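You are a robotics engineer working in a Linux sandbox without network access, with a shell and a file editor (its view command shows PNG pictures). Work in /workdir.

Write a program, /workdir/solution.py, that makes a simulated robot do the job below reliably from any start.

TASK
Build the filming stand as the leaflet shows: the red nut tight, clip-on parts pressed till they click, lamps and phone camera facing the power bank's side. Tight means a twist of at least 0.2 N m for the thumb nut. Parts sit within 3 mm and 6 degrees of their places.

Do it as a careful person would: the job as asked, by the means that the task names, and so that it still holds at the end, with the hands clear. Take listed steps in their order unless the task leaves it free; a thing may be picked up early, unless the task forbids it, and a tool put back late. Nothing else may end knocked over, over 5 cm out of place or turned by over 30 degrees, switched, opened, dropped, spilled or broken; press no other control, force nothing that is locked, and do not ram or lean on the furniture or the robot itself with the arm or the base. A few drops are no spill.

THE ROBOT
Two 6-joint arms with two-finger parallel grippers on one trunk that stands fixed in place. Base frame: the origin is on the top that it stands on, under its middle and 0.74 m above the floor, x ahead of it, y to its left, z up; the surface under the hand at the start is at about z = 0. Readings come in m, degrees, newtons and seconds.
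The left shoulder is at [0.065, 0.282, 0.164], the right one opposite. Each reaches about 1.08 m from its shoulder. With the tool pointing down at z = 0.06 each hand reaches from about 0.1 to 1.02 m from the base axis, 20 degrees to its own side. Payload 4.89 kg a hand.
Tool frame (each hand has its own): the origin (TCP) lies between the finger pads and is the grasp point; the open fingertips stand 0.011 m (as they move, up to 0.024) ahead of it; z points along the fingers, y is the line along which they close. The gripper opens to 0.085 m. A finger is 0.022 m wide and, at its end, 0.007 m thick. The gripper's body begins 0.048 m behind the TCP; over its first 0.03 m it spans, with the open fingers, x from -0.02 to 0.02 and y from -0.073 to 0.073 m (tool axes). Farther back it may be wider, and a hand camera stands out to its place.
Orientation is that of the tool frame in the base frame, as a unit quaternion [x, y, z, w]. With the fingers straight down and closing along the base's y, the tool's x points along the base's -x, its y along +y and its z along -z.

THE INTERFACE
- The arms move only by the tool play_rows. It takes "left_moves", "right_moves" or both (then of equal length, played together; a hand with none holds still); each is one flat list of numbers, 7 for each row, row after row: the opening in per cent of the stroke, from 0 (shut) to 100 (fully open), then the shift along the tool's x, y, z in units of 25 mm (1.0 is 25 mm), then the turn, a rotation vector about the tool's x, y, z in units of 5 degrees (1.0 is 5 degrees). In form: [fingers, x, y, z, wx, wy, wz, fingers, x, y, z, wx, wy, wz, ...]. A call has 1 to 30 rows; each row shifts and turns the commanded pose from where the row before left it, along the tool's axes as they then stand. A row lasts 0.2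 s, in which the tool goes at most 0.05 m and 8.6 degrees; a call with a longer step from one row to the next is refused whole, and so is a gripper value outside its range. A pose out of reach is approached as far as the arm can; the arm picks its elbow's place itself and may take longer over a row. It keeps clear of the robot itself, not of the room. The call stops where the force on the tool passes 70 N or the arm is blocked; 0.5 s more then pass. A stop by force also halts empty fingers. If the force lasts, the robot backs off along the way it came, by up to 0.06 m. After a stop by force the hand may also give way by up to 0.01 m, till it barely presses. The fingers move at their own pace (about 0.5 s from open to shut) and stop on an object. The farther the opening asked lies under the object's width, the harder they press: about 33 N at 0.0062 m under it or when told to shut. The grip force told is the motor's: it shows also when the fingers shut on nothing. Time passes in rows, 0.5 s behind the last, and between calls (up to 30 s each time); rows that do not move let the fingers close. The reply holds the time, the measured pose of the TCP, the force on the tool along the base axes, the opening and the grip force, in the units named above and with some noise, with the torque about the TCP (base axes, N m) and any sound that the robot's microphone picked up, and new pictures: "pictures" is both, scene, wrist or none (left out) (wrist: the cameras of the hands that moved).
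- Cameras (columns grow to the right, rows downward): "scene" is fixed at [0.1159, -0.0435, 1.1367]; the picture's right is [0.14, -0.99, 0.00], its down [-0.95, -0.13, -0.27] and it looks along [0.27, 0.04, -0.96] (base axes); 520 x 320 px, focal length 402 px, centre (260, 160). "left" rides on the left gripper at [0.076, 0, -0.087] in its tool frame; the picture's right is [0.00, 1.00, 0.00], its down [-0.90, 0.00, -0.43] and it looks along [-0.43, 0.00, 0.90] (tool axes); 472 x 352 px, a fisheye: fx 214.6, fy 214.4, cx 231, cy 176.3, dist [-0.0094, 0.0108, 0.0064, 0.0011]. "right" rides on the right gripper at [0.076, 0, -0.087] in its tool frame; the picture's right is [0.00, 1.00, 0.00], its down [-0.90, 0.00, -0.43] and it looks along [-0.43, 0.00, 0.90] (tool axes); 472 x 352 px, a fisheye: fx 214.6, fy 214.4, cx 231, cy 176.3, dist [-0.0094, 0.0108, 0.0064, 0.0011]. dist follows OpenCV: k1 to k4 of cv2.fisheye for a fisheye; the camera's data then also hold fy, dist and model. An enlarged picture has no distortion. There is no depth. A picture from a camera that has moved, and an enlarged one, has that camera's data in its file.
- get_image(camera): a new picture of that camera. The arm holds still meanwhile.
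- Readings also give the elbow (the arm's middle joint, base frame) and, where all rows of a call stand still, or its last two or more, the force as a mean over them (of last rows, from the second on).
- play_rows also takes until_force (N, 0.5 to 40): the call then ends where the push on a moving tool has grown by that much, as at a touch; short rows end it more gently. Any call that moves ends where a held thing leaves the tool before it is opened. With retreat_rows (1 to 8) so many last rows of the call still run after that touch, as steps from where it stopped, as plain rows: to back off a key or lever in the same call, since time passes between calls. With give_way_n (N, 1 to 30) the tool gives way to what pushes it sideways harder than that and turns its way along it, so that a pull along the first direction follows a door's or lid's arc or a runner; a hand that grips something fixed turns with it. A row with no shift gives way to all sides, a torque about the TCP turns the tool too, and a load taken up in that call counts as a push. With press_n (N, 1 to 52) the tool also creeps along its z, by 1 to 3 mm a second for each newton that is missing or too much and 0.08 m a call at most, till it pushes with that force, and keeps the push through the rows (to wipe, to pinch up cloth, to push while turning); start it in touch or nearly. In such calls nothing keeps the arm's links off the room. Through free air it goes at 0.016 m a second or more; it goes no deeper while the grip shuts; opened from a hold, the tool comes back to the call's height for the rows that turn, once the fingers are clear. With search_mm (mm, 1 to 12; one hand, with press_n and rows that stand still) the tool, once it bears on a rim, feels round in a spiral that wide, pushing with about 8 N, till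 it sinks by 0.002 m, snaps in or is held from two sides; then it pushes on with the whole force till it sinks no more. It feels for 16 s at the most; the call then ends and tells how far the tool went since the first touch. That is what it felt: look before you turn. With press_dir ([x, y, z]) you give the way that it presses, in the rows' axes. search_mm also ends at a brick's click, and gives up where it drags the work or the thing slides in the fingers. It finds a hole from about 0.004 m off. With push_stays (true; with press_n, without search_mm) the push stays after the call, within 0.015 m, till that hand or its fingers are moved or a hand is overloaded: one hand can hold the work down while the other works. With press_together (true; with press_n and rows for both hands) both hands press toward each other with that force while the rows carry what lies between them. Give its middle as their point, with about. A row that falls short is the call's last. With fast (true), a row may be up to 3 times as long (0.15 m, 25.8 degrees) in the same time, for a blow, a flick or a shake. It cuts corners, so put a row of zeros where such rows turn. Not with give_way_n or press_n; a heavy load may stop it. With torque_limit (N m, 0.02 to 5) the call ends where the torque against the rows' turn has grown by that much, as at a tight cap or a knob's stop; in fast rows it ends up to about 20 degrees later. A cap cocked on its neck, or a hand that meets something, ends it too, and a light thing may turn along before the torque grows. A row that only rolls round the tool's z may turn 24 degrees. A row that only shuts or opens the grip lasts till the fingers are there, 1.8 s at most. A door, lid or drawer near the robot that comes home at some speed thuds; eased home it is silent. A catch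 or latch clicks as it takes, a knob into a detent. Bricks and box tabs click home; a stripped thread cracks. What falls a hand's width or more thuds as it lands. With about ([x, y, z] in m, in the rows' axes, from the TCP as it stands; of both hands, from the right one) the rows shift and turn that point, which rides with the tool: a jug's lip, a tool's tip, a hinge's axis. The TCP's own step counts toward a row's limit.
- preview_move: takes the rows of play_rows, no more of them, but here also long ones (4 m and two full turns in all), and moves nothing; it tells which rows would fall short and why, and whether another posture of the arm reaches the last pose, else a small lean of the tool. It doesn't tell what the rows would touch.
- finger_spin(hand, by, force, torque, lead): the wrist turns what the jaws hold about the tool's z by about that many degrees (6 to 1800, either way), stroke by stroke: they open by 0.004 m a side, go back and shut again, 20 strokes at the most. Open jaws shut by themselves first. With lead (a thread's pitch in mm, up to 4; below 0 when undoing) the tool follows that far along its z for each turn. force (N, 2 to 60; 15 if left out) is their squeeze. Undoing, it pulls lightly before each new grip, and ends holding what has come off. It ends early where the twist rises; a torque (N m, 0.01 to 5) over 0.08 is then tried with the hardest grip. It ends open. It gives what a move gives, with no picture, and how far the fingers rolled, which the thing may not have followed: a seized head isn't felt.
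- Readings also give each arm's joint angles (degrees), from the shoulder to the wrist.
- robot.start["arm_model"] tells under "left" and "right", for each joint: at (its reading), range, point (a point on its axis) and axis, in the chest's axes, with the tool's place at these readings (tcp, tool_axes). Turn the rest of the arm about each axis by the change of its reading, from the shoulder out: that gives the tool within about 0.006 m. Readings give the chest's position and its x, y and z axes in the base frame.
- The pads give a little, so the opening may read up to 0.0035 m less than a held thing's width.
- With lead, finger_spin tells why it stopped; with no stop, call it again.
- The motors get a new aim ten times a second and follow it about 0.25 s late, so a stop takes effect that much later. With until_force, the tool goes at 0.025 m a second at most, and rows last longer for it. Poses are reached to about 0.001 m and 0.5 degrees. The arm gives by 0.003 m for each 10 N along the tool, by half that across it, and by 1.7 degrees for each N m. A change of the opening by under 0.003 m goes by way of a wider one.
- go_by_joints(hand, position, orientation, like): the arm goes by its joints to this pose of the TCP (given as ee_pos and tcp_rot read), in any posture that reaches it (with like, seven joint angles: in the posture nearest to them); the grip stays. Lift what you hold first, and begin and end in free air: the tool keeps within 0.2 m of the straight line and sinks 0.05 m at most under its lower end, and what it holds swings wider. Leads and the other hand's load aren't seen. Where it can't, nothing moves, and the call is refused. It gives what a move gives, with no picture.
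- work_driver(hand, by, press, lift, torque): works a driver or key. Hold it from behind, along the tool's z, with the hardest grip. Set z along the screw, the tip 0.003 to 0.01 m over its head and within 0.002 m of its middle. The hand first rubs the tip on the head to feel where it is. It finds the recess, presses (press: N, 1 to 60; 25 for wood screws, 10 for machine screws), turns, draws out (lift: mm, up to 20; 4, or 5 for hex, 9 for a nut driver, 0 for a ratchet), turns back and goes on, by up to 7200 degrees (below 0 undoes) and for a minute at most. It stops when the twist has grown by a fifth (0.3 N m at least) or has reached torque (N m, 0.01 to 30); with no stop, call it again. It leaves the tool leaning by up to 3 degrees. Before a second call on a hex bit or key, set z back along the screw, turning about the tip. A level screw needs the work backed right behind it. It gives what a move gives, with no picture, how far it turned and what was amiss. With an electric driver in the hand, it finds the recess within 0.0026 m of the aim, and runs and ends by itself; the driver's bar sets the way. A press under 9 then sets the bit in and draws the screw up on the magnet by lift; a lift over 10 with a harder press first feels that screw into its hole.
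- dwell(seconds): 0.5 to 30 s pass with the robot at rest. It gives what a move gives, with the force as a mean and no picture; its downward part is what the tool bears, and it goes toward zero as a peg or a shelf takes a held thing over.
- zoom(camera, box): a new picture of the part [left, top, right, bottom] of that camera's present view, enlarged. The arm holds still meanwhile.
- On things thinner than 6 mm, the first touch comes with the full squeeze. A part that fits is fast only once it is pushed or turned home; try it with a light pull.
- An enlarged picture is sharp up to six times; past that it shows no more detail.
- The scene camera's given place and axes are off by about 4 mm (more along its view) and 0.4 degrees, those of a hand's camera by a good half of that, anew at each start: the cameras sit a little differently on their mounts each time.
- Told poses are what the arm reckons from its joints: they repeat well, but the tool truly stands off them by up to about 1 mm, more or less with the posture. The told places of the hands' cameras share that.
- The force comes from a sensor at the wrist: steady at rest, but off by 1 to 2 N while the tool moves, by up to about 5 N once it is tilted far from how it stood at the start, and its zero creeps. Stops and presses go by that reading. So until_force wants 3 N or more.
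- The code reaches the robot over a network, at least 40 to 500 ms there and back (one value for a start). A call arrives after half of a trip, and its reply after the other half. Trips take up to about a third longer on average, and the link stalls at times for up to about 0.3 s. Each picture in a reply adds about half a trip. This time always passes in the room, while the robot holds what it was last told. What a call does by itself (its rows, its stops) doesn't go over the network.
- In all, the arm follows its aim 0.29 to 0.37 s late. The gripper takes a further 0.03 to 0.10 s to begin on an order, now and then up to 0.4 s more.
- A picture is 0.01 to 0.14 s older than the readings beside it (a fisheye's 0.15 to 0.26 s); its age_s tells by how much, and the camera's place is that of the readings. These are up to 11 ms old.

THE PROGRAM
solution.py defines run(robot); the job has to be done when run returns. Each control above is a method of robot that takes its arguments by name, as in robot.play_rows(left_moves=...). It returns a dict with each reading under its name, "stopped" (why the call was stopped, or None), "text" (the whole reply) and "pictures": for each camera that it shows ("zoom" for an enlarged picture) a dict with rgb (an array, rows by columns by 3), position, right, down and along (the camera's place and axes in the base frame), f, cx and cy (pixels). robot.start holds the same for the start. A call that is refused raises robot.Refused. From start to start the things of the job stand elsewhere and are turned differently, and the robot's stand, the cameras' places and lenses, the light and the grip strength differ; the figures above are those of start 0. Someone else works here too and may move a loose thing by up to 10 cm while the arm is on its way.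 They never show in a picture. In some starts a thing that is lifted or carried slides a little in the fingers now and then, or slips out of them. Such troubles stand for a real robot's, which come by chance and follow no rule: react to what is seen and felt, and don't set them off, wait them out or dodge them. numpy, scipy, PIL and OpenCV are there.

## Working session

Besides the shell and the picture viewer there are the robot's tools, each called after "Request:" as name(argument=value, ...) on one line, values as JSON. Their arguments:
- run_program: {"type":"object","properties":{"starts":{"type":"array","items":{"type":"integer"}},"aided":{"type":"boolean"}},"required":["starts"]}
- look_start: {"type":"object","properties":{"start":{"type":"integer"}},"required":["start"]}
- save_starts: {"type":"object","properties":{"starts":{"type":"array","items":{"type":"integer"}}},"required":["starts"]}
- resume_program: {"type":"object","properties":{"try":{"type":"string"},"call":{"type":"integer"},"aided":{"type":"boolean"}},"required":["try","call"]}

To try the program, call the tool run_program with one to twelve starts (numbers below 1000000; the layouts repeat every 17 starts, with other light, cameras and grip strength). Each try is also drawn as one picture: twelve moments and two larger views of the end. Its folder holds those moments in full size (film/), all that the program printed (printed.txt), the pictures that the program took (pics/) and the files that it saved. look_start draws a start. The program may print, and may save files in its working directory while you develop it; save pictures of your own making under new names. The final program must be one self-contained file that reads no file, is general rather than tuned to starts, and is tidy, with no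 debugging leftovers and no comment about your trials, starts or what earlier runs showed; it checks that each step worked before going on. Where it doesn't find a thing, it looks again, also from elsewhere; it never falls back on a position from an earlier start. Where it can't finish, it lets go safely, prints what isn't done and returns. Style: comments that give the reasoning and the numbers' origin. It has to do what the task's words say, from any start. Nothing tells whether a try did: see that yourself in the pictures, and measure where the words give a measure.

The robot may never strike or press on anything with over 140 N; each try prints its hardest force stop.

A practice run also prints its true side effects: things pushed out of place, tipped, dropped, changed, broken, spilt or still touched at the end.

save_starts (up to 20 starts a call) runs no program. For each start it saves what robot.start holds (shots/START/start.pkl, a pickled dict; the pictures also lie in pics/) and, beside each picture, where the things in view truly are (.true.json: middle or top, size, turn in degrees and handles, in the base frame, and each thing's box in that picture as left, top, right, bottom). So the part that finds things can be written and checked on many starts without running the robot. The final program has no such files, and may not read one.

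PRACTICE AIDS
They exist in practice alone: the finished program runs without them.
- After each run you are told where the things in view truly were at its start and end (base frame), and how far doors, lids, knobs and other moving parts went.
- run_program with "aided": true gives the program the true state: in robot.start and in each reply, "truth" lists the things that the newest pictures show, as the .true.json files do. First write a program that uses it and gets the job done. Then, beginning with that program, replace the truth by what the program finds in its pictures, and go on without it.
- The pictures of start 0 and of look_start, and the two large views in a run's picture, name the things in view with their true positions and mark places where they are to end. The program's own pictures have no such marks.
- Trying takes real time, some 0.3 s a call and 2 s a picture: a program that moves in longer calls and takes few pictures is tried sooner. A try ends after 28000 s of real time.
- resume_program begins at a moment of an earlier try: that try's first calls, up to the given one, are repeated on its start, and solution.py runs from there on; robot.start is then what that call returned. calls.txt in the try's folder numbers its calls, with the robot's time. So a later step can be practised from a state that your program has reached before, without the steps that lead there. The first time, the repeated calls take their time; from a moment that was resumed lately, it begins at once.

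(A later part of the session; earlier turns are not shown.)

```bash
cd /workdir; ls dev; wc -l dev/p*.py dev/q*.py solution.py; cat dev/build.sh
```

```text
build.sh
data.py
dbg.py
det.py
det1.py
det2.py
drops.py
ed.py
explib.py
fake.py
flow.py
grid.py
held.py
layouts.pkl
lg.sh
lib.py
lv.py
measure.py
mkdata.py
old_find.py
old_view.py
oldlib.py
p1_geom.py
p2_shape.py
p3_view.py
p4_kin.py
p5_parts.py
p6_arm.py
p7_eyes.py
p8_find.py
p9_scout.py
previews.pkl
q1_plan.py
q2_build.py
recover.py
rect.py
sets
slides.py
spy.py
state.py
truth.py
x_basic.py
x_col.py
x_drop.py
x_hands.py
x_mech.py
x_pads.py
x_pop.py
x_run.py
x_survey.py
x_truthspot.py
z_run.py
   104 dev/p1_geom.py
   174 dev/p2_shape.py
   308 dev/p3_view.py
    77 dev/p4_kin.py
   142 dev/p5_parts.py
   426 dev/p6_arm.py
    75 dev/p7_eyes.py
   237 dev/p8_find.py
   230 dev/p9_scout.py
   245 dev/q1_plan.py
   515 dev/q2_build.py
  2703 solution.py
  5236 total
#!/bin/bash
# build.sh [extra.py]: lib.py = parts; solution.py = parts + extra
cd /workdir; cat dev/p[0-9]_*.py dev/q[0-9]_*.py > dev/lib.py; cat dev/lib.py "$@" > solution.py
```

```bash
cd /workdir; cat dev/q2_build.py
```

```text
# ----------------------------------------------------------------------------
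# Building the stand
# ----------------------------------------------------------------------------

ABOVE = 0.025    # a part is brought this far over its seat's rim for the last look
PITCH = 0.00125  # the stud's thread is M8; six turns take the nut down by 7.6 mm
TIGHT = 0.25     # N m: a quarter more than asked, and just under what the pads can hold
TIGHT_ENOUGH = 0.21
TRIES = 12
# The sockets' 1 mm chamfers catch a part within 1.4 mm; these shifts (mm) cover all up to 4 mm.
PECKS = [(0, 1.2), (0, -1.2), (1.8, 0), (-1.8, 0), (1.5, 2.2), (-1.5, -2.2), (1.5, -2.2), (-1.5, 2.2),
         (3.4, 0.6), (-3.4, -0.6), (0, 3.4), (0, -3.4)]


class Builder:
    def __init__(self, robot):
        self.robot, self.room = robot, Room(robot)
        self.scout, self.things = Scout(self.room), self.room.things
        self.faults = []  # what could not be done as asked
        self.twist = 0.0  # the most that the nut has taken

    def seat(self, thing):
        """Where a part belongs; its host need not be in place yet."""
        step = STEPS[thing.name]
        host = self.things[step.host]
        return (host.T if host.host or host.name == "foot" else self.seat(host)) @ pose(step.place)

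    def perch(self, thing):
        """How far over its seat a part is if it is engaged with that, or else None."""
        seat = self.seat(thing)
        off = thing.centre - apply(seat, thing.shape.centre)
        lined_up = np.hypot(*off[:2]) < 0.006 and min(apart(S, thing.T)[1] for S in likenesses(thing, seat)) < 17 * DEG
        return off[2] if lined_up and -0.005 < off[2] < STEPS[thing.name].depth - 1.2 * MM else None

    def clicks(self, since=-1):
        """How many catches are shut, by what was heard: each snaps shut and pops
        open. Or the most that were shut at once since so many sounds had been heard."""
        return np.cumsum([0] + [(sound == "snap") - (sound == "pop") for sound in self.room.sounds])[since:].max()

    def catches(self):
        """How many should be shut."""
        return sum(step.clips for name, step in STEPS.items() if self.things[name].host)

    # ---- Taking a part, changing the grip on it and putting it down

    def to_seat(self, thing):
        lift = STEPS[thing.name].depth + ABOVE
        return lambda arm, G, width: berths(self.room, arm, thing, self.seat(thing), G, width, lift)

    def direct(self, thing, source, most=np.inf):
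        """Plans from a pose to the part's seat, with grips that cost no more than
        the most. The wrist can only spin a nut that it holds upright."""
        choices = [grip for grip in grips(thing.kind) if grip.cost <= (0 if thing.kind == "nut" else most)]
        return plans(self.room, thing, source, choices, self.to_seat(thing))

    def spots(self, thing, rest=np.eye(4)):
        bar = self.things["bar"]
        return free_spots(self.room, thing, apply(self.seat(bar), bar.skin), rest)

    def handovers(self, arm, thing, G, width, any_grip):
        """Ways to pass a part on to a grip with which the other hand can mount it, or else to any."""
        def serves(grip):
            return any_grip or self.to_seat(thing)(self.room.other(arm), grip.G, grip.width)

        return relays(self.room, arm, thing, G, width, serves)

    def ways(self, thing, direct):
        """Plans to pick a part up: to take it straight to its seat, to stand it
        on the open table first, or to pass it on to the other hand."""
        def to_table(arm, G, width):
            return next(filter(None, (berths(self.room, arm, thing, spot, G, width, LIFT) for spot in spots)), [])

        def to_hand(arm, G, width, any_grip):
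            found = itertools.islice(self.handovers(arm, thing, G, width, any_grip), 1)
            return [(0, T, arm.linkage.joints(T @ G)) for _, T, _ in found]

        yield from itertools.islice(self.direct(thing, thing.T, 5), 8 * direct)
        choices, spots = grips(thing.kind) + pinches(thing), [] if thing.kind in THIN else self.spots(thing)[:72:3]
        yield from itertools.islice(plans(self.room, thing, thing.T, choices, to_table), 12)
        yield from itertools.islice(self.direct(thing, thing.T), 12 * direct)
        for any_grip in (False, True):
            yield from itertools.islice(plans(self.room, thing, thing.T, choices, functools.partial(to_hand, any_grip=any_grip)), 6)

    def take(self, thing, direct=True):
        """Pick a part up, and return the arm that holds it."""
        tried = []
        for arm, grip, A, B in self.ways(thing, direct):
            # Where there was no way, there is none close by either.
            if any(one is arm and (np.array(apart(T, A @ grip.G)) < (0.004, 5 * DEG)).all() for one, T in tried):
                continue
            tried.append((arm, A @ grip.G))
            arm.set_fingers(opened(grip.width))
            self.room.make_way(arm, [backed(S @ grip.G, d) for S in (A, B) for d in (0, STAND_OFF)], 2 * ARM_GAP)
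            try:
                self.room.travel(arm, backed(A @ grip.G, STAND_OFF), then=[A @ grip.G])
            except NoWay:
                continue
            thing.T = A
            if not self.scout.confirm(arm, thing):
                self.scout.give_up(thing)
                raise Trouble(f"the {thing.name} is no longer where it was")
            if access(self.room, arm, thing, thing.T, grip.G, grip.width, LIFT) < 0:
                raise Trouble(f"the {thing.name} stands otherwise than was planned for")
            self.grasp(arm, thing, grip)
            if self.perch(thing) is None:  # A part that is fast on the stand would lift that out of the foot.
                arm.go([raised(arm.aim, LIFT)], step=0.005)
            return arm
        self.shove(thing)
        raise Trouble(f"the {thing.name} had to be pushed to where a hand can get at it")

    def shove(self, thing):
        for arm, start, shift in itertools.islice(shoves(self.room, thing), 8):
            arm.set_fingers(0)
            try:
                self.room.travel(arm, backed(start, STAND_OFF), then=[start, moved(start, shift)])
            except NoWay:
                continue
            if not arm.follow([start], until_force=5) or apart(arm.T, start)[0] < 0.002:
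                arm.follow([moved(arm.aim, shift)], step=0.005, until_force=10)
            thing.T, thing.missing = moved(thing.T, arm.T[:3, 3] - start[:3, 3]), True
            arm.go([backed(arm.T, 0.04)], step=0.01)
            return
        raise Hopeless(f"no hand can get at the {thing.name}")

    def grasp(self, arm, thing, grip):
        """Go from the stand-off to the part and grip it."""
        at = thing.T @ grip.G
        arm.home_in(backed(at, 0.04), (0, 0, 0), 0.6 * MM)
        if arm.follow([arm.aim @ inv(arm.T) @ at], until_force=5) and apart(arm.T, at)[0] > 1.5 * MM:
            arm.go([backed(arm.T, STAND_OFF)])
            thing.missing = True
            raise Trouble(f"the fingers met something on the way to the {thing.name}")
        arm.set_fingers(0)
        arm.come_to_rest()
        width = arm.opening
        if abs(width - grip.width) > min(0.002, grip.width / 2):
            self.let_go(arm, grip.width)
            thing.missing = True
            raise Trouble(f"the fingers closed to {width / MM:.0f} mm at the {thing.name}")
        # The pads have centred the part and squared it up.
        off = apply(inv(arm.T), at[:3, 3]) * (1, 0, 1)
        arm.load, arm.hold, arm.width, arm.tries = thing, pose(off) @ inv(grip.G), width, 2 * grip.firm

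    @staticmethod
    def let_go(arm, width, back=STAND_OFF):
        arm.load = None
        arm.set_fingers(opened(width))
        arm.go([backed(arm.aim, back)], step=0.015)

    def reachable(self, arm, goal, lift):
        """The poses like the goal to which the hand can bring its load, the easiest first."""
        found = berths(self.room, arm, arm.load, goal, inv(arm.hold), arm.width, lift)
        found.sort(key=lambda berth: berth[0] + np.abs(berth[2] - arm.q).max())
        return (S for _, S, _ in found if roomy(self.room, arm, S @ inv(arm.hold), arm.width))

    def put_down(self, arm, rest=np.eye(4)):
        """Set the held part on the open table as in the rest pose, if possible where
        a plain grip leads on to its seat. False if there is no way."""
        thing, spots = arm.load, self.spots(arm.load, rest)[:72:3]
        goals = [(spot, S) for spot in spots for S in itertools.islice(self.reachable(arm, spot, LIFT), 1)]
        handy = (goal for goal in goals if any(True for _ in self.direct(thing, goal[0], 1)))
        for spot, S in itertools.islice(itertools.chain(handy, goals), 6):
            try:
                self.room.travel(arm, raised(S @ inv(arm.hold), LIFT), then=[S @ inv(arm.hold)])
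            except NoWay:
                continue
            self.scout.look_in_hand(arm)
            arm.go([raised(S @ inv(arm.hold), 0.008)], step=0.01, until_force=5)
            arm.push(0.02, 3.5)
            self.let_go(arm, arm.width)
            thing.T = moved(spot, (thing.centre - apply(spot, thing.shape.centre)) * (1, 1, 0))
            return True
        return False

    def lay_down(self, arm):
        """Set the held part down on whichever face comes lowest with the fingers pointing down."""
        rest = laid_level(arm.load, tool_down((0, 0, -1)) @ arm.hold)
        return self.put_down(arm, moved(rest, -apply(rest, arm.load.shape.centre) * (1, 1, 0)))

    def hand_over(self, arm):
        """Pass the held part on to the other hand; False if there is no way."""
        thing, other = arm.load, self.room.other(arm)
        ways = [itertools.islice(self.handovers(arm, thing, inv(arm.hold), arm.width, any_grip), 6) for any_grip in (False, True)]
        for grip, T, S in itertools.chain(*ways):
            other.set_fingers(opened(grip.width))
            try:
                self.room.travel(arm, T @ inv(arm.hold))
                self.room.travel(other, backed(S @ grip.G, WELL_BACK))
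            except NoWay:
                continue
            if other.snag([backed(S @ grip.G, d) for d in (STAND_OFF, 0)]):
                continue
            self.scout.look_in_hand(arm)
            arm.hold = arm.hold @ inv(T) @ S
            thing.T = arm.T @ arm.hold
            other.go([backed(thing.T @ grip.G, STAND_OFF)], step=0.015)
            # The two arms' reckonings differ by up to 2 mm; the taker's own view settles that.
            free = freedoms(other.T, x=0.006, y=0.003, z=0.001)
            fit = Fit(thing.shape, thing.T, self.scout.look(other, thing, thing.centre), free, self.room.around(thing))
            thing.T = fit.T if fit.support >= SHARP else thing.T
            try:
                self.grasp(other, thing, grip)
            except Trouble:
                other.go([backed(other.aim, WELL_BACK - STAND_OFF)], step=0.015)
                thing.missing = False
                arm.come_to_rest()
                raise
            self.let_go(arm, arm.width, WELL_BACK)
            other.come_to_rest()
            return True
        return False

    def unload(self, arm):
        """Let the held part down by feel just as it hangs: on the open table or, failing that, where the hand is."""
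        thing, posture = arm.load, self.room.posture(arm)
        lowest = np.vstack([posture.hand, posture.cargo])[:, 2].min()
        for spot in self.spots(thing)[:72:6]:
            if self.scout.visit(arm, moved(arm.T, (*(spot[:3, 3] - thing.centre)[:2], 0.05 - lowest))):
                break
        arm.follow([raised(arm.aim, -0.4)], step=0.002, until_force=4)
        self.let_go(arm, arm.width)
        thing.missing = True
        return True

    def set_down(self, arm):
        return arm.load.kind not in THIN and self.put_down(arm) or self.lay_down(arm) or self.unload(arm)

    def regrip(self, arm):
        """Give up a grip that is no good for mounting, for a better one if possible."""
        self.scout.look_in_hand(arm)
        if not (arm.load.kind not in THIN and self.put_down(arm) or self.hand_over(arm) or self.lay_down(arm)):
            self.unload(arm)

    # ---- Mounting a part

    def vantages(self, arm, over):
        """Poses beside the one over the seat from which the camera sees the seat past
        the held part, and from which the hand can slide across."""
        room, thing, things = self.room, arm.load, self.room.standing()
        host, _, depth, _ = STEPS[thing.name]
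        seat = apply(self.seat(thing), [(0, 0, depth * k) for k in (0.5, 1)])
        across = unit(over[:3, 1] * (1, 1, 0))
        away = unit(np.cross(across, (0, 0, 1)))
        for back, side in ((25, 0), (0, 40), (0, -40), (45, 0), (25, 55), (25, -55), (0, 20), (0, -20), (0, 0)):
            T = moved(over, (back * away + side * across) * MM)
            in_view = [(thing.shape, T @ arm.hold), (gripper(round(arm.width / MM))[0], T)] + room.standing(self.things[host])
            eye = apply(T, self.scout.eyes.in_tool[arm.hand][:3, 3])
            if (abs(side) + back < 25 or not hidden(eye, seat, in_view, 0.002).any()) and all(
                    room.gap(arm, room.posture(arm, between(T, over, s)), things) > 0.003 for s in (0, 0.5)):
                yield T

    def offer(self, arm, turn):
        """Bring the held part just over its seat, by a close look at both.
        Returns the tool's pose at which the part is home."""
        thing = arm.load
        host, depth = self.things[STEPS[thing.name].host], STEPS[thing.name].depth

        def home():
            return self.seat(thing) @ turn @ inv(arm.hold)

        looks = 0
        for T in itertools.islice(self.vantages(arm, raised(home(), depth + ABOVE)), 4):
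            try:
                self.room.travel(arm, T, then=[raised(home(), depth), home()])
            except NoWay:
                continue
            looks += 1
            if self.scout.look_in_hand(arm) and self.scout.confirm(arm, host, apply(self.seat(thing), (0, 0, 0.7 * depth))):
                arm.go([raised(home(), depth + ABOVE)], step=0.01, settle=1)
                if not arm.follow([raised(home(), depth + 0.005)], step=0.002, until_force=4):
                    arm.home_in(raised(home(), depth + 0.005), arm.hold[:3, 3], 0.3 * MM)
                    return home()
                # It has touched the rim early, so it has slid down in the fingers.
                arm.hold = inv(arm.T) @ raised(thing.T, home()[2, 3] + depth - arm.T[2, 3])
                arm.go([raised(arm.aim, ABOVE)], step=0.005)
                raise Trouble(f"the {thing.name} hangs lower than it seemed to")
        if not looks:
            raise NoWay(f"there is no clear way to the place of the {thing.name}")
        self.things["foot"].missing = True
        raise Trouble(f"the {thing.name} and its place can't be made out")

    def sink(self, arm, floor, due):
        """Let the hand down towards this height till so many catches are shut or it bears
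        firmly, and ease off. Returns the height that was left, which is none after the click.

        A sideways push of a few newtons on the bar springs the column's catch, so the hand
        gives way to it between steps, by a little less than the arm's own 0.15 mm a newton."""
        arm.follow([arm.aim], settle=2)
        rest, touch, since = arm.force, 1.0, len(self.room.sounds)
        for _ in range(80):
            left, felt = arm.T[2, 3] - floor, arm.force - rest
            # The catches take 3 to 8 N.
            if self.clicks(since) >= due or felt[2] > (16 if left < 0.004 and due < np.inf else 7) or left < -0.012:
                break
            aside = moved(arm.aim, felt * (1, 1, 0) * 0.12 * MM * (np.hypot(*felt[:2]) > 1))
            if felt[2] > 2.5 or left < 0.003 or abs(left - touch) < 0.0015:
                arm.follow([raised(aside, -0.5 * MM)], settle=3)
            elif arm.follow([raised(aside, -min(0.007, left - 0.002))], step=0.5 * MM, settle=3, until_force=3.5):
                touch = arm.T[2, 3] - floor
                arm.follow([arm.aim], settle=2)
        arm.follow([raised(arm.aim, 0.25 * MM * max(felt[2] - 1, 0))])
        return 0.0 if self.clicks(since) >= due else left

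    def insert(self, arm, floor):
        """Lower the part into its seat, where the tool is at this height, and press it till it clicks if it
        clips on. Where it lands on the rim it is lifted and tried a little to the side. Returns the height left."""
        thing, step, aim = arm.load, STEPS[arm.load.name], arm.aim
        due = max(self.clicks(), self.catches()) + 1 if step.clips else np.inf
        # Home is nearer than half way to the lowest ledge, that of the power bank's pocket or the column's boss.
        # The nut sinks by 2.4 mm onto the stud's tip, and has to be turned from there. Thin parts drop in by themselves.
        near = {"nut": step.depth - 1.2 * MM, "power bank": 0.0035, "bar": 0.0035}.get(thing.name, step.depth / 3)
        near = min(step.depth - 0.003, 0.03) if thing.kind in THIN else near
        left = self.sink(arm, floor, due)
        if left >= near:  # It may have slid since the last look.
            hold = arm.hold
            self.scout.look_in_hand(arm)
            slid = (arm.T @ hold)[2, 3] - thing.T[2, 3]
            floor, left = floor + slid, left - slid
        for x, y in PECKS:
            if left < near:
                return left
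            arm.go([raised(arm.aim, floor + step.depth + 0.005 - arm.T[2, 3])], step=0.003)
            over, free = raised(aim, arm.aim[2, 3] - aim[2, 3]), arm.force
            arm.follow([moved(over, thing.T[:3, :3] @ (x, y, 0) * MM)])
            if thing.kind in THIN and np.hypot(*(arm.force - free)[:2]) > 3:  # It is in its slot after all.
                arm.follow([over])
                return self.sink(arm, floor, due)
            left = self.sink(arm, floor, due)
        if left >= near:
            arm.go([raised(arm.aim, step.depth + ABOVE)], step=0.005)
            raise Trouble(f"the {thing.name} stopped {left / MM:.0f} mm short of its seat")
        return left

    def press(self, thing, due):
        """Push a mounted part home with the shut fingertips, on top of whatever sits on it."""
        room, found = self.room, []
        points = room.whole(thing).points
        top = (*thing.T[:2, 3], points[np.hypot(*(points - thing.T[:3, 3])[:, :2].T) < 0.008, 2].max())
        for arm, yaw, tilt in itertools.product(room.arms.values(), range(0, 360, 30), (0, 20, -20)):
            at = tool_down(top, yaw * DEG, tilt * DEG) @ pose((-0.011 * np.sign(tilt), 0, -fingertip(0)))
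            postures = [Posture(arm, raised(at, h), 0) for h in (0.004, 0.012, 0.05)]
            gaps = [room.gap(arm, posture, room.standing()) for posture in postures]
            if min(gaps) > 0.002:
                effort = np.abs(postures[0].q - arm.q).max() + abs(tilt) / 10 - min(gaps[1:]) / MM
                found.append((effort, arm, at))
        for _, arm, at in sorted(found, key=lambda way: way[0])[:12]:
            arm.set_fingers(0)
            if self.scout.visit(arm, raised(at, 0.05)):
                arm.go([raised(at, 0.012)], step=0.005, until_force=5)
                self.sink(arm, at[2, 3], due)
                arm.go([raised(arm.aim, 0.05)], step=0.01)
                return

    def secure(self, suspects):
        """If a catch has not been heard to shut, or has sprung, press these parts in turn."""
        for thing in suspects:
            if self.clicks() < self.catches() and thing.host and STEPS[thing.name].clips:
                self.press(thing, self.clicks() + 1)
        return self.clicks() >= self.catches()

    def screw_down(self, arm, home):
        """Run the nut down in strokes of the wrist and tighten it. Returns the twist that it took."""
        arm.load, start, turns, twist = None, arm.T[:3, 3], 0.0, 0.0
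        # Opened by more than 2.5 mm a side, the fingers' corners would catch the cradle's rail.
        opening = 0.032

        def leeway():
            return np.array(arm.reply[arm.hand + " joints allow a turn about the tool's z of"]) * DEG

        def grip_anew(back):
            """Returns the sensor's zero, as read with the fingers open."""
            # The commanded pose drifts by about 1 mm a stroke; the nut's place follows from the turns.
            arm.set_fingers(opening)
            arm.roll(back, 23 * DEG)
            place = (*start[:2], max(start[2] - turns * PITCH, home[2, 3]))
            arm.follow([moved(arm.aim, place - arm.T[:3, 3])], settle=2)
            zero = arm.twist
            arm.set_fingers(0)
            return zero

        def tighten():
            zero, most = grip_anew(min(leeway().max() - 80 * DEG, -DEG)), 0.0
            for k in range(30):
                arm.roll(2 * DEG, 2 * DEG)
                most = max(most, arm.twist - zero)
                if most > TIGHT or k > 8 and most < 0.05:  # the latter: the nut still runs free
                    break
            return most

        while turns < 14 and twist < TIGHT_ENOUGH:
            before = arm.q[5]
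            stopped = arm.roll(leeway().max() - 10 * DEG, 14 * DEG, PITCH, torque_limit=0.08)
            turns += max(abs(arm.q[5] - before) / (2 * np.pi), 0.2 * bool(stopped and turns > 6))
            twist = tighten() if stopped else 0.0
            if twist < TIGHT_ENOUGH:
                grip_anew(leeway().min() + 10 * DEG)
        # The twist turns the column by its play of 2 degrees and out of its catch in the foot.
        arm.roll(-2.5 * DEG, 2.5 * DEG)
        arm.push(0.006, 7)
        arm.set_fingers(opening)
        return twist

    def line_up(self, arm):
        """Bring the held part over its seat. Returns the tool's pose at which
        the part is home, or None if it can't be mounted with this grip."""
        thing, height = arm.load, self.perch(arm.load)
        off_axis = np.hypot(*arm.hold[:2, 3]) > MM or abs(arm.hold[2, 2]) < np.cos(5 * DEG)
        if not arm.tries or thing.kind == "nut" and off_axis and height is None:
            return None
        arm.tries -= 1
        if height is not None:
            return raised(arm.T, -height)
        for S in itertools.islice(self.reachable(arm, self.seat(thing), STEPS[thing.name].depth + ABOVE), 3):
            try:
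                return self.offer(arm, inv(self.seat(thing)) @ S)
            except NoWay:
                continue
        return None

    def install(self, arm, home):
        """Mount the part that is held over its seat, let go, and see that it stays there."""
        thing = arm.load
        left = self.insert(arm, home[2, 3])
        if thing.kind == "nut":
            self.room.make_way(arm, [home @ flat(0, 0, 0, a) for a in np.arange(0, 360, 30) * DEG])
            left, self.twist = 0.0, self.screw_down(arm, home)
        self.let_go(arm, arm.width)
        thing.T, thing.host = self.seat(thing), self.things[STEPS[thing.name].host]
        self.secure([self.things["column"], thing])
        height = self.scout.height_over_seat(arm, thing, glance=left < 0.002)
        if height is None:
            thing.host, thing.missing = None, True
            raise Trouble(f"the {thing.name} isn't seen in its place")
        if not self.is_home(thing, height):
            thing.host, thing.T = None, raised(thing.T, height)
            raise Trouble(f"the {thing.name} isn't fast, and stands {height / MM:.0f} mm over its seat")

    def is_home(self, thing, height):
        """Within the 3 mm that are allowed, less the 0.5 mm that a look may be off."""
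        return height is not None and height < 0.0025 and (thing.kind != "nut" or self.twist > TIGHT_ENOUGH)

    def holder(self):
        return next((arm for arm in self.room.arms.values() if arm.load), None)

    def persist(self, thing, action):
        """Try an action on a part till it returns True, looking anew for what went missing."""
        for _ in range(TRIES):
            try:
                for other in (self.things["foot"], thing):
                    if other.missing:
                        self.scout.find(other)
                if action():
                    return
            except Hopeless:
                raise
            except Trouble as trouble:
                print(f"Trying again: {trouble}.")
        raise Trouble(f"{TRIES} tries at the {thing.name} failed")

    def mount(self, thing):
        def action():
            if not self.holder() and self.is_home(thing, self.perch(thing)):
                thing.T, thing.host = self.seat(thing), self.things[STEPS[thing.name].host]
                self.secure([self.things["column"], thing])
                return True
            arm = self.holder() or self.take(thing)
            home = self.line_up(arm)
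            self.regrip(arm) if home is None else self.install(arm, home)
            return thing.host is not None

        self.persist(thing, action)

    def move_aside(self, thing):
        self.persist(thing, lambda: self.set_down(self.holder() or self.take(thing, direct=False)))

    def hemmed_in(self):
        """The loose parts that the stand, once it has grown, would leave no fair grip on."""
        loose = [self.things[name] for name in STEPS if not self.things[name].host]
        places, seats, found = [t.T for t in loose], [self.seat(t) for t in loose], []
        for thing, seat in zip(loose, seats):
            near = shape_gap(thing.shape, thing.T, self.things["bar"].points * (1, 1, 0), within=0.15) < 0.15
            if near and self.things["bar"] in loose[:loose.index(thing)] and not any(True for _ in self.direct(thing, thing.T, 2)):
                found.append(thing)
            thing.T = seat
        for thing, place in zip(loose, places):
            thing.T = place
        return [thing for thing in found if thing.kind not in THIN]

    def build(self):
        self.scout.survey()
        for name in STEPS:
            if name == "bar":
                for thing in self.hemmed_in():
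                    self.move_aside(thing)
            if not self.things[name].host:
                self.mount(self.things[name])
        if not self.secure([self.things[name] for name in STEPS]):
            self.faults.append("not every catch was heard to shut")

    def stand_clear(self, arm):
        """Set down whatever the hand still holds, and take it away."""
        if arm.load:
            self.set_down(arm)
        self.room.park(arm)


def run(robot):
    builder = Builder(robot)
    for task in (builder.build, *(functools.partial(builder.stand_clear, arm) for arm in builder.room.arms.values())):
        try:
            task()
        except (Trouble, robot.Refused) as trouble:
            builder.faults.append(str(trouble))
    left = [f"the {name} isn't mounted" for name in STEPS if not builder.things[name].host]
    print("Not done: " + "; ".join(builder.faults + left) + "." if builder.faults or left else "The stand is built.")
```

```bash
cd /workdir; cat dev/spy.py dev/x_run.py dev/lg.sh; cat dev/truth.py | head -50
```

```text
# ---------------- development only ----------------
import pickle, time, traceback
LOG=open('log.txt','w'); REC=open('rec.pkl','wb'); T0=time.time(); VERBOSE=[False]; LIMIT=[3600,2600]
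def log(*a):
    LOG.write(' '.join(map(str,a))+'\n'); LOG.flush()
def rec(**k): pickle.dump(k,REC); REC.flush()
def r1(v,k=1): return np.round(np.asarray(v,float),k).tolist()
def things_of(t): return sum([v if isinstance(v,list) else v['things'] for v in t.values()],[]) if isinstance(t,dict) else t
class Spy:
    def __init__(s,robot):
        s.r=robot; s.start=robot.start; s.Refused=robot.Refused; s.n=0; s.last_truth=[]; s.note(robot.start); s.keys=set(robot.start)
        rec(kind='start',start={k:v for k,v in robot.start.items()})
    def note(s,reply):
        if reply.get('truth'): s.last_truth=things_of(reply['truth'])
    def __getattr__(s,name):
        f=getattr(s.r,name)
        def call(**k):
            if time.time()-T0>LIMIT[0] or s.n>LIMIT[1]: raise TimeoutError(f'{time.time()-T0:.0f}s {s.n} calls')
            r=f(**k); s.n+=1; s.note(r)
            o={a:(r1(b,2) if isinstance(b,(list,tuple,np.ndarray,float)) else b) for a,b in k.items() if not a.endswith('moves')}
            new={k for k in set(r)-s.keys if not any(w in k for w in ('times','row','fall short','joints allow','mean','heard','taken'))}; s.keys|=new
            if new: log('   new keys',{a:str(r[a])[:80] for a in new if a!='truth'})
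            heard=[str(r['heard'])] if r.get('heard') else []
            if name=='preview_move':
                h='left' if 'left_moves' in k else 'right'; short=r.get(h+' hand would fall short'); rec(kind='preview',n=s.n,hand=h,rows=k[h+'_moves'],short=short,arms={q:dict(T=a.aim,q=a.q,w=a.opening) for q,a in BUILDER[0].room.arms.items()})
                if short: log(f'   #{s.n} preview {h[0]}',str(short).split('(')[-1][:70])
            if name in('play_rows','dwell'):
                h='left' if 'left_moves' in k else 'right'
                rec(kind='move',n=s.n,hand=h,opts=o,t=r['t'],pos=r[h+'_ee_pos'],rot=r[h+'_tcp_rot'],F=r.get(h+'_mean force',r[h+'_wrist_force']),M=r[h+'_torque'],w=r[h+'_opening'],stopped=r['stopped'],heard=r.get('heard'),rows=k.get(h+'_moves'))
                if r['stopped'] or heard or 'search_mm' in k or VERBOSE[0]:
                    log(f"   #{s.n} t{r['t']:.0f} {h[0]} {o or ''} p{r1(np.array(r[h+'_ee_pos'])/MM)} F{r1(r.get(h+'_mean force',r[h+'_wrist_force']))} M{r1(r[h+'_torque'],2)} w{r[h+'_opening']/MM:.1f}",(r['stopped'] or '').replace('the force on the tool changed by as much as was asked','touch').replace(f' ({h} hand)','').split('; the commanded')[0],[x[:200] for x in heard] or '')
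                if 'search_mm' in k: log('      ',[l[:300] for l in r['text'].split('\n') if not l.startswith(('left','right','truth','chest','t:'))][:6])
            elif heard: log(f'   #{s.n} {name} heard',heard)
            return r
        return call
def diff(A,B,axes=None):
    """B relative to A: shift mm, turn deg, in the axes"""
    R=(A if axes is None else axes)[:3,:3]
    return f"{r1(R.T@(B[:3,3]-A[:3,3])/MM)} {r1(R.T@A[:3,:3]@turn_of(inv(A)@B)/DEG)}"
def scene_state(room): return dict(T={n:t.T for n,t in room.things.items()},missing={n:t.missing for n,t in room.things.items()},host={n:t.host and t.host.name for n,t in room.things.items()})
_take=Eyes.take
def take(self,camera,window):
    v=_take(self,camera,window); v.n=self.robot.n
    rec(kind='view',n=v.n,T=v.T,f=v.f,centre=v.centre,camera=camera,truth=self.robot.last_truth,arms={h:{q:w for q,w in a.reply.items() if q.startswith(h)} for h,a in self.room.arms.items()})
    return v
Eyes.take=take
_fit=Scout.fit; _count=itertools.count()
_lih=Scout.look_in_hand; _look=Scout.look
def look(self,*a): self.last_views=_look(self,*a); return self.last_views
Scout.look=look
def look_in_hand(self,arm):
    global Fit
    before=arm.load.T; self.last_views=None; F=Fit; fits=[]
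    def Fit(*a,**k): fits.append(F(*a,**k)); return fits[-1]
    try: ok=_lih(self,arm)
    finally: Fit=F
    if self.last_views:
        k=next(_count); thing=arm.load; f=next((f for f in fits if f.T is thing.T),None) or max(fits,key=lambda f:f.score+f.support)
        log(f"  look{k} {thing.name} held: {ok} {diff(before,thing.T,arm.T)} score {f.score:.2f} sup {f.support:.2f} seen {f.seen:.2f} fit {fits.index(f)}/{len(fits)}")
        rec(kind='fit',k=k,views=[v.n for v in self.last_views],mounts=dict(self.eyes.mounts),name=thing.name,whole=False,before=before,after=thing.T,spans={},axes=arm.T,**scene_state(self.room))
    return ok
Scout.look_in_hand=look_in_hand
def fit(self,thing,views,start=None,**spans):
    before=thing.T; fit=_fit(self,thing,views,start,**spans); k=next(_count); axes=None; searched=3
    log(f"  look{k} {thing.name}{' held' if axes is not None else '+' if thing.shape is not self.room.things[thing.name].shape else ''}: {diff(before,fit.T,axes)} score {fit.score:.2f} sup {fit.support:.2f} seen {fit.seen:.2f} f{views[-1].f:.0f}")
    rec(kind='fit',k=k,views=[v.n for v in views],mounts=dict(self.eyes.mounts),name=thing.name,whole=thing is not self.room.things[thing.name],before=before,after=fit.T,spans=spans,axes=axes,searched=searched,**scene_state(self.room))
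    return fit
Scout.fit=fit
TRUE={'cast foot':'foot','power bank':'power bank','cross bar':'bar','purple phone':'phone','blue filter':'blue filter','orange filter':'orange filter','square column':'column','thumb nut':'nut','phone cradle':'cradle','video lamp':'lamp','microphone':'microphone','foam windshield':'windshield','leaflet':'leaflet','slotted block':'block','bar rest':'bar rest'}
def brief(ts,kind): return [(t['centre'],t['yaw'],'tilt',t.get('tilt'),t['foot_top_z']) for t in ts if TRUE.get(t['name'])==kind]
_spot=Scout.spot
def spot(self,thing,views,area,fallen=False):
    state=scene_state(self.room); merit=[]
    global locate; _locate=locate
    def l2(*a,**k): r=_locate(*a,**k); merit.append(r[:2]); return r
    locate=l2
    try: ok=_spot(self,thing,views,area,fallen)
    finally: locate=_locate
    rec(kind='spot',views=[v.n for v in views],mounts=dict(self.eyes.mounts),name=thing.name,area=area,fallen=fallen,ok=ok,after=thing.T,**state)
    msg=f"  spot {thing.name} {r1(merit,2)} {len(views)}v {ok} {r1(thing.centre,3) if ok else ''} yaw {yaw_of(thing.T)/DEG if ok else 0:.0f} lean {lean_of(thing.T)/DEG if ok else 0:.0f}"
    truth=self.room.robot.r.start.get('truth')
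    if len(views)>10 and truth and 'true_poses' in globals():
        tr=true_poses(things_of(truth)); W=[tr[n] for n in tr if n==thing.name or (thing.kind=='lamp' and 'lamp' in n)]
        if W:
            if thing.kind=='lamp' and not ok:
                W=[max(W,key=lambda W:min([1]+[np.linalg.norm(W[:3,3]-t.T[:3,3]) for t in self.room.things.values() if t.kind=='lamp' and not t.missing]))]
            W=min(W,key=lambda W:np.linalg.norm(W[:3,3]-thing.T[:3,3])) if ok else W[0]
            sym=360/{'bar rest':2}.get(thing.kind,TURNS.get(thing.kind,1))
            d=np.linalg.norm(apply(W,thing.shape.centre)-thing.centre)/MM if ok else 999
            a=0 if not ok or thing.shape.round.all() else ((yaw_of(thing.T)-yaw_of(W))/DEG+sym/2)%sym-sym/2
            if d>4 and thing.kind!='leaflet' or abs(a)>4 or d>15:
                log(msg,f'*** WRONG {d:.0f} mm {a:.0f} deg')
                if globals().get('SUBST') and thing.kind not in('bar',): self.room.shift(thing,W); ok=True
            return ok
    log(msg,'truth',brief(self.room.robot.last_truth,thing.kind)); return ok
Scout.spot=spot
def traced(cls,name,before=None,after=None):
    f=getattr(cls,name)
    def g(self,*a,**k):
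        if before: before(self,*a,**k)
        r=f(self,*a,**k)
        if after: after(self,r,*a,**k)
        return r
    setattr(cls,name,g)
traced(Builder,'grasp',after=lambda b,r,arm,th,grip: log(f'  picked {th.name} {arm.hand} tilt {np.arccos(np.clip(-grip.G[2,2],-1,1))/DEG:.0f}/{np.arccos(np.clip(-arm.T[2,2],-1,1))/DEG:.0f} {"firm" if grip.firm else "pinch"} #{b.robot.n} w{arm.width/MM:.1f} F{r1(arm.force)}'))
traced(Builder,'put_down',after=lambda b,r,*a: log('  put down',r,b.robot.n))
traced(Builder,'hand_over',before=lambda b,*a: log('  hand over...',b.robot.n),after=lambda b,r,*a: log('  handed',r,b.robot.n))
traced(Builder,'shove',before=lambda b,*a: log('  shove',b.robot.n))
traced(Builder,'press',before=lambda b,th,*a: log('  press',th.name,b.robot.n))
traced(Builder,'screw_down',after=lambda b,r,*a: log(f'  twist {r:.2f}',b.robot.n))
traced(Builder,'mount',before=lambda b,th: (log('==',th.name,'call',b.robot.n,f'{time.time()-T0:.0f}s clicks',b.clicks()),save_state(b,th.name.replace(' ',''))))
_insert=Builder.insert
def insert(self,arm,floor):
    home=raised(arm.T,floor-arm.T[2,3]); left=-1
    try: left=_insert(self,arm,floor); return left
    finally: log(f'  inserted: left {left/MM:.1f} off {diff(home,arm.T,np.eye(4))}')
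traced(Builder,'unload',before=lambda b,*a: log('  unload',b.robot.n))
Builder.insert=insert
BUILDER=[]
import builtins
def print(*a):
    log('!!',*a); builtins.print(*a)
    if BUILDER and 'truth' in BUILDER[0].robot.r.start:
        b=BUILDER[0]; b.robot.get_image(camera='scene'); save_state(b,f'trouble{b.robot.n}')
        for t in b.things.values():
            if t.missing: log('   truth',t.name,brief(b.robot.last_truth,t.kind),'noted',None if t.T is None else r1(t.centre,3))
def save_state(b,name):
    room=b.room
    pickle.dump(dict(scene_state(room),mounts=b.scout.eyes.mounts,call=b.robot.n,sounds=room.sounds,twist=b.twist,
        start={k:v for k,v in b.robot.start.items() if k!='pictures'}|{'pictures':{c:dict(p,rgb=np.zeros_like(p['rgb'])) for c,p in b.robot.start['pictures'].items()}},
        arms={h:(a.order,a.load and a.load.name,a.hold,a.width,a.tries,a.trail) for h,a in room.arms.items()}),open(f'state_{name}.pkl','wb'))
def begin(robot):
    """a Builder, restored from STATE if this is a resumed try"""
    robot=Spy(robot)
    if 'STATE' not in globals():
        BUILDER.append(Builder(robot)); return BUILDER[0]
    import base64,zlib
    st=pickle.loads(zlib.decompress(base64.b64decode(STATE))); robot.start=st['start']; robot.n=st['call']; rec(kind='start',start=st['start'])
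    b=Builder(robot); room=b.room; room.least_swing={}; BUILDER.append(b)
    now=robot.dwell(seconds=0.5)
    for k,t in room.things.items(): t.T=st['T'][k]; t.host=room.things.get(st['host'][k]); t.missing=st['missing'][k]
    for h,a in room.arms.items():
        a.order,load,a.hold,a.width,a.tries,a.trail=(*st['arms'][h],2,[])[:6]; a.load=room.things.get(load); a.read(now); a.aim=a.T
    room.sounds[:]=st['sounds'] if isinstance(st['sounds'],list) else sum(st['sounds'].values(),[]); b.twist=st.get('twist',0.25*bool(st['host']['nut']))
    b.scout.eyes.mounts.update(st['mounts']); b.scout.survey=lambda: None
    return b
_run=run
def run(robot):
    global Builder
    b=begin(robot); Builder=lambda r: b
    try:
        _run(b.robot); log('END',b.robot.n,f'{time.time()-T0:.0f}s clicks',b.clicks())
    except Exception: log(traceback.format_exc())
#!/bin/bash
# lg.sh run_start [from-regex] [lines]: the log without previews
awk -v pat="${2:-.}" '$0~pat{p=1} p' /workdir/runs/$1/log.txt | grep -v ' preview ' | sed -e "s/{'until_force': \([0-9.]*\)}/uf\1/" -e 's/stopped in row/row/' -e 's/, /,/g' | cut -c1-${W:-200} | head -n ${3:-60} | head -c 12000
TRUE={"cast foot":"foot","power bank":"power bank","cross bar":"bar","purple phone":"phone","blue filter":"blue filter","orange filter":"orange filter","square column":"column","thumb nut":"nut","phone cradle":"cradle","video lamp":"lamp","microphone":"microphone","foam windshield":"windshield","leaflet":"leaflet","slotted block":"block","bar rest":"bar rest"}
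def true_poses(things):
    out={}
    seen=set()
    for t in things:
        key=(t['name'],tuple(t['centre']))
        if key in seen or t['name'] not in TRUE: continue
        seen.add(key)
        k=TRUE[t['name']]; c=t['centre']
        T=flat(c[0],c[1],t['foot_top_z'][0],t['yaw']*DEG)
        if k=='lamp':
            T=T@pose((0,0.0038,0)); k='left lamp' if 'left lamp' not in out else 'right lamp'
        if k=='leaflet': T=T@pose((0,-0.0945,0.002),(55*DEG,0,0))
        if k=='bar': T[2,3]=c[2]-0.01
        out[k]=T
    return out
```

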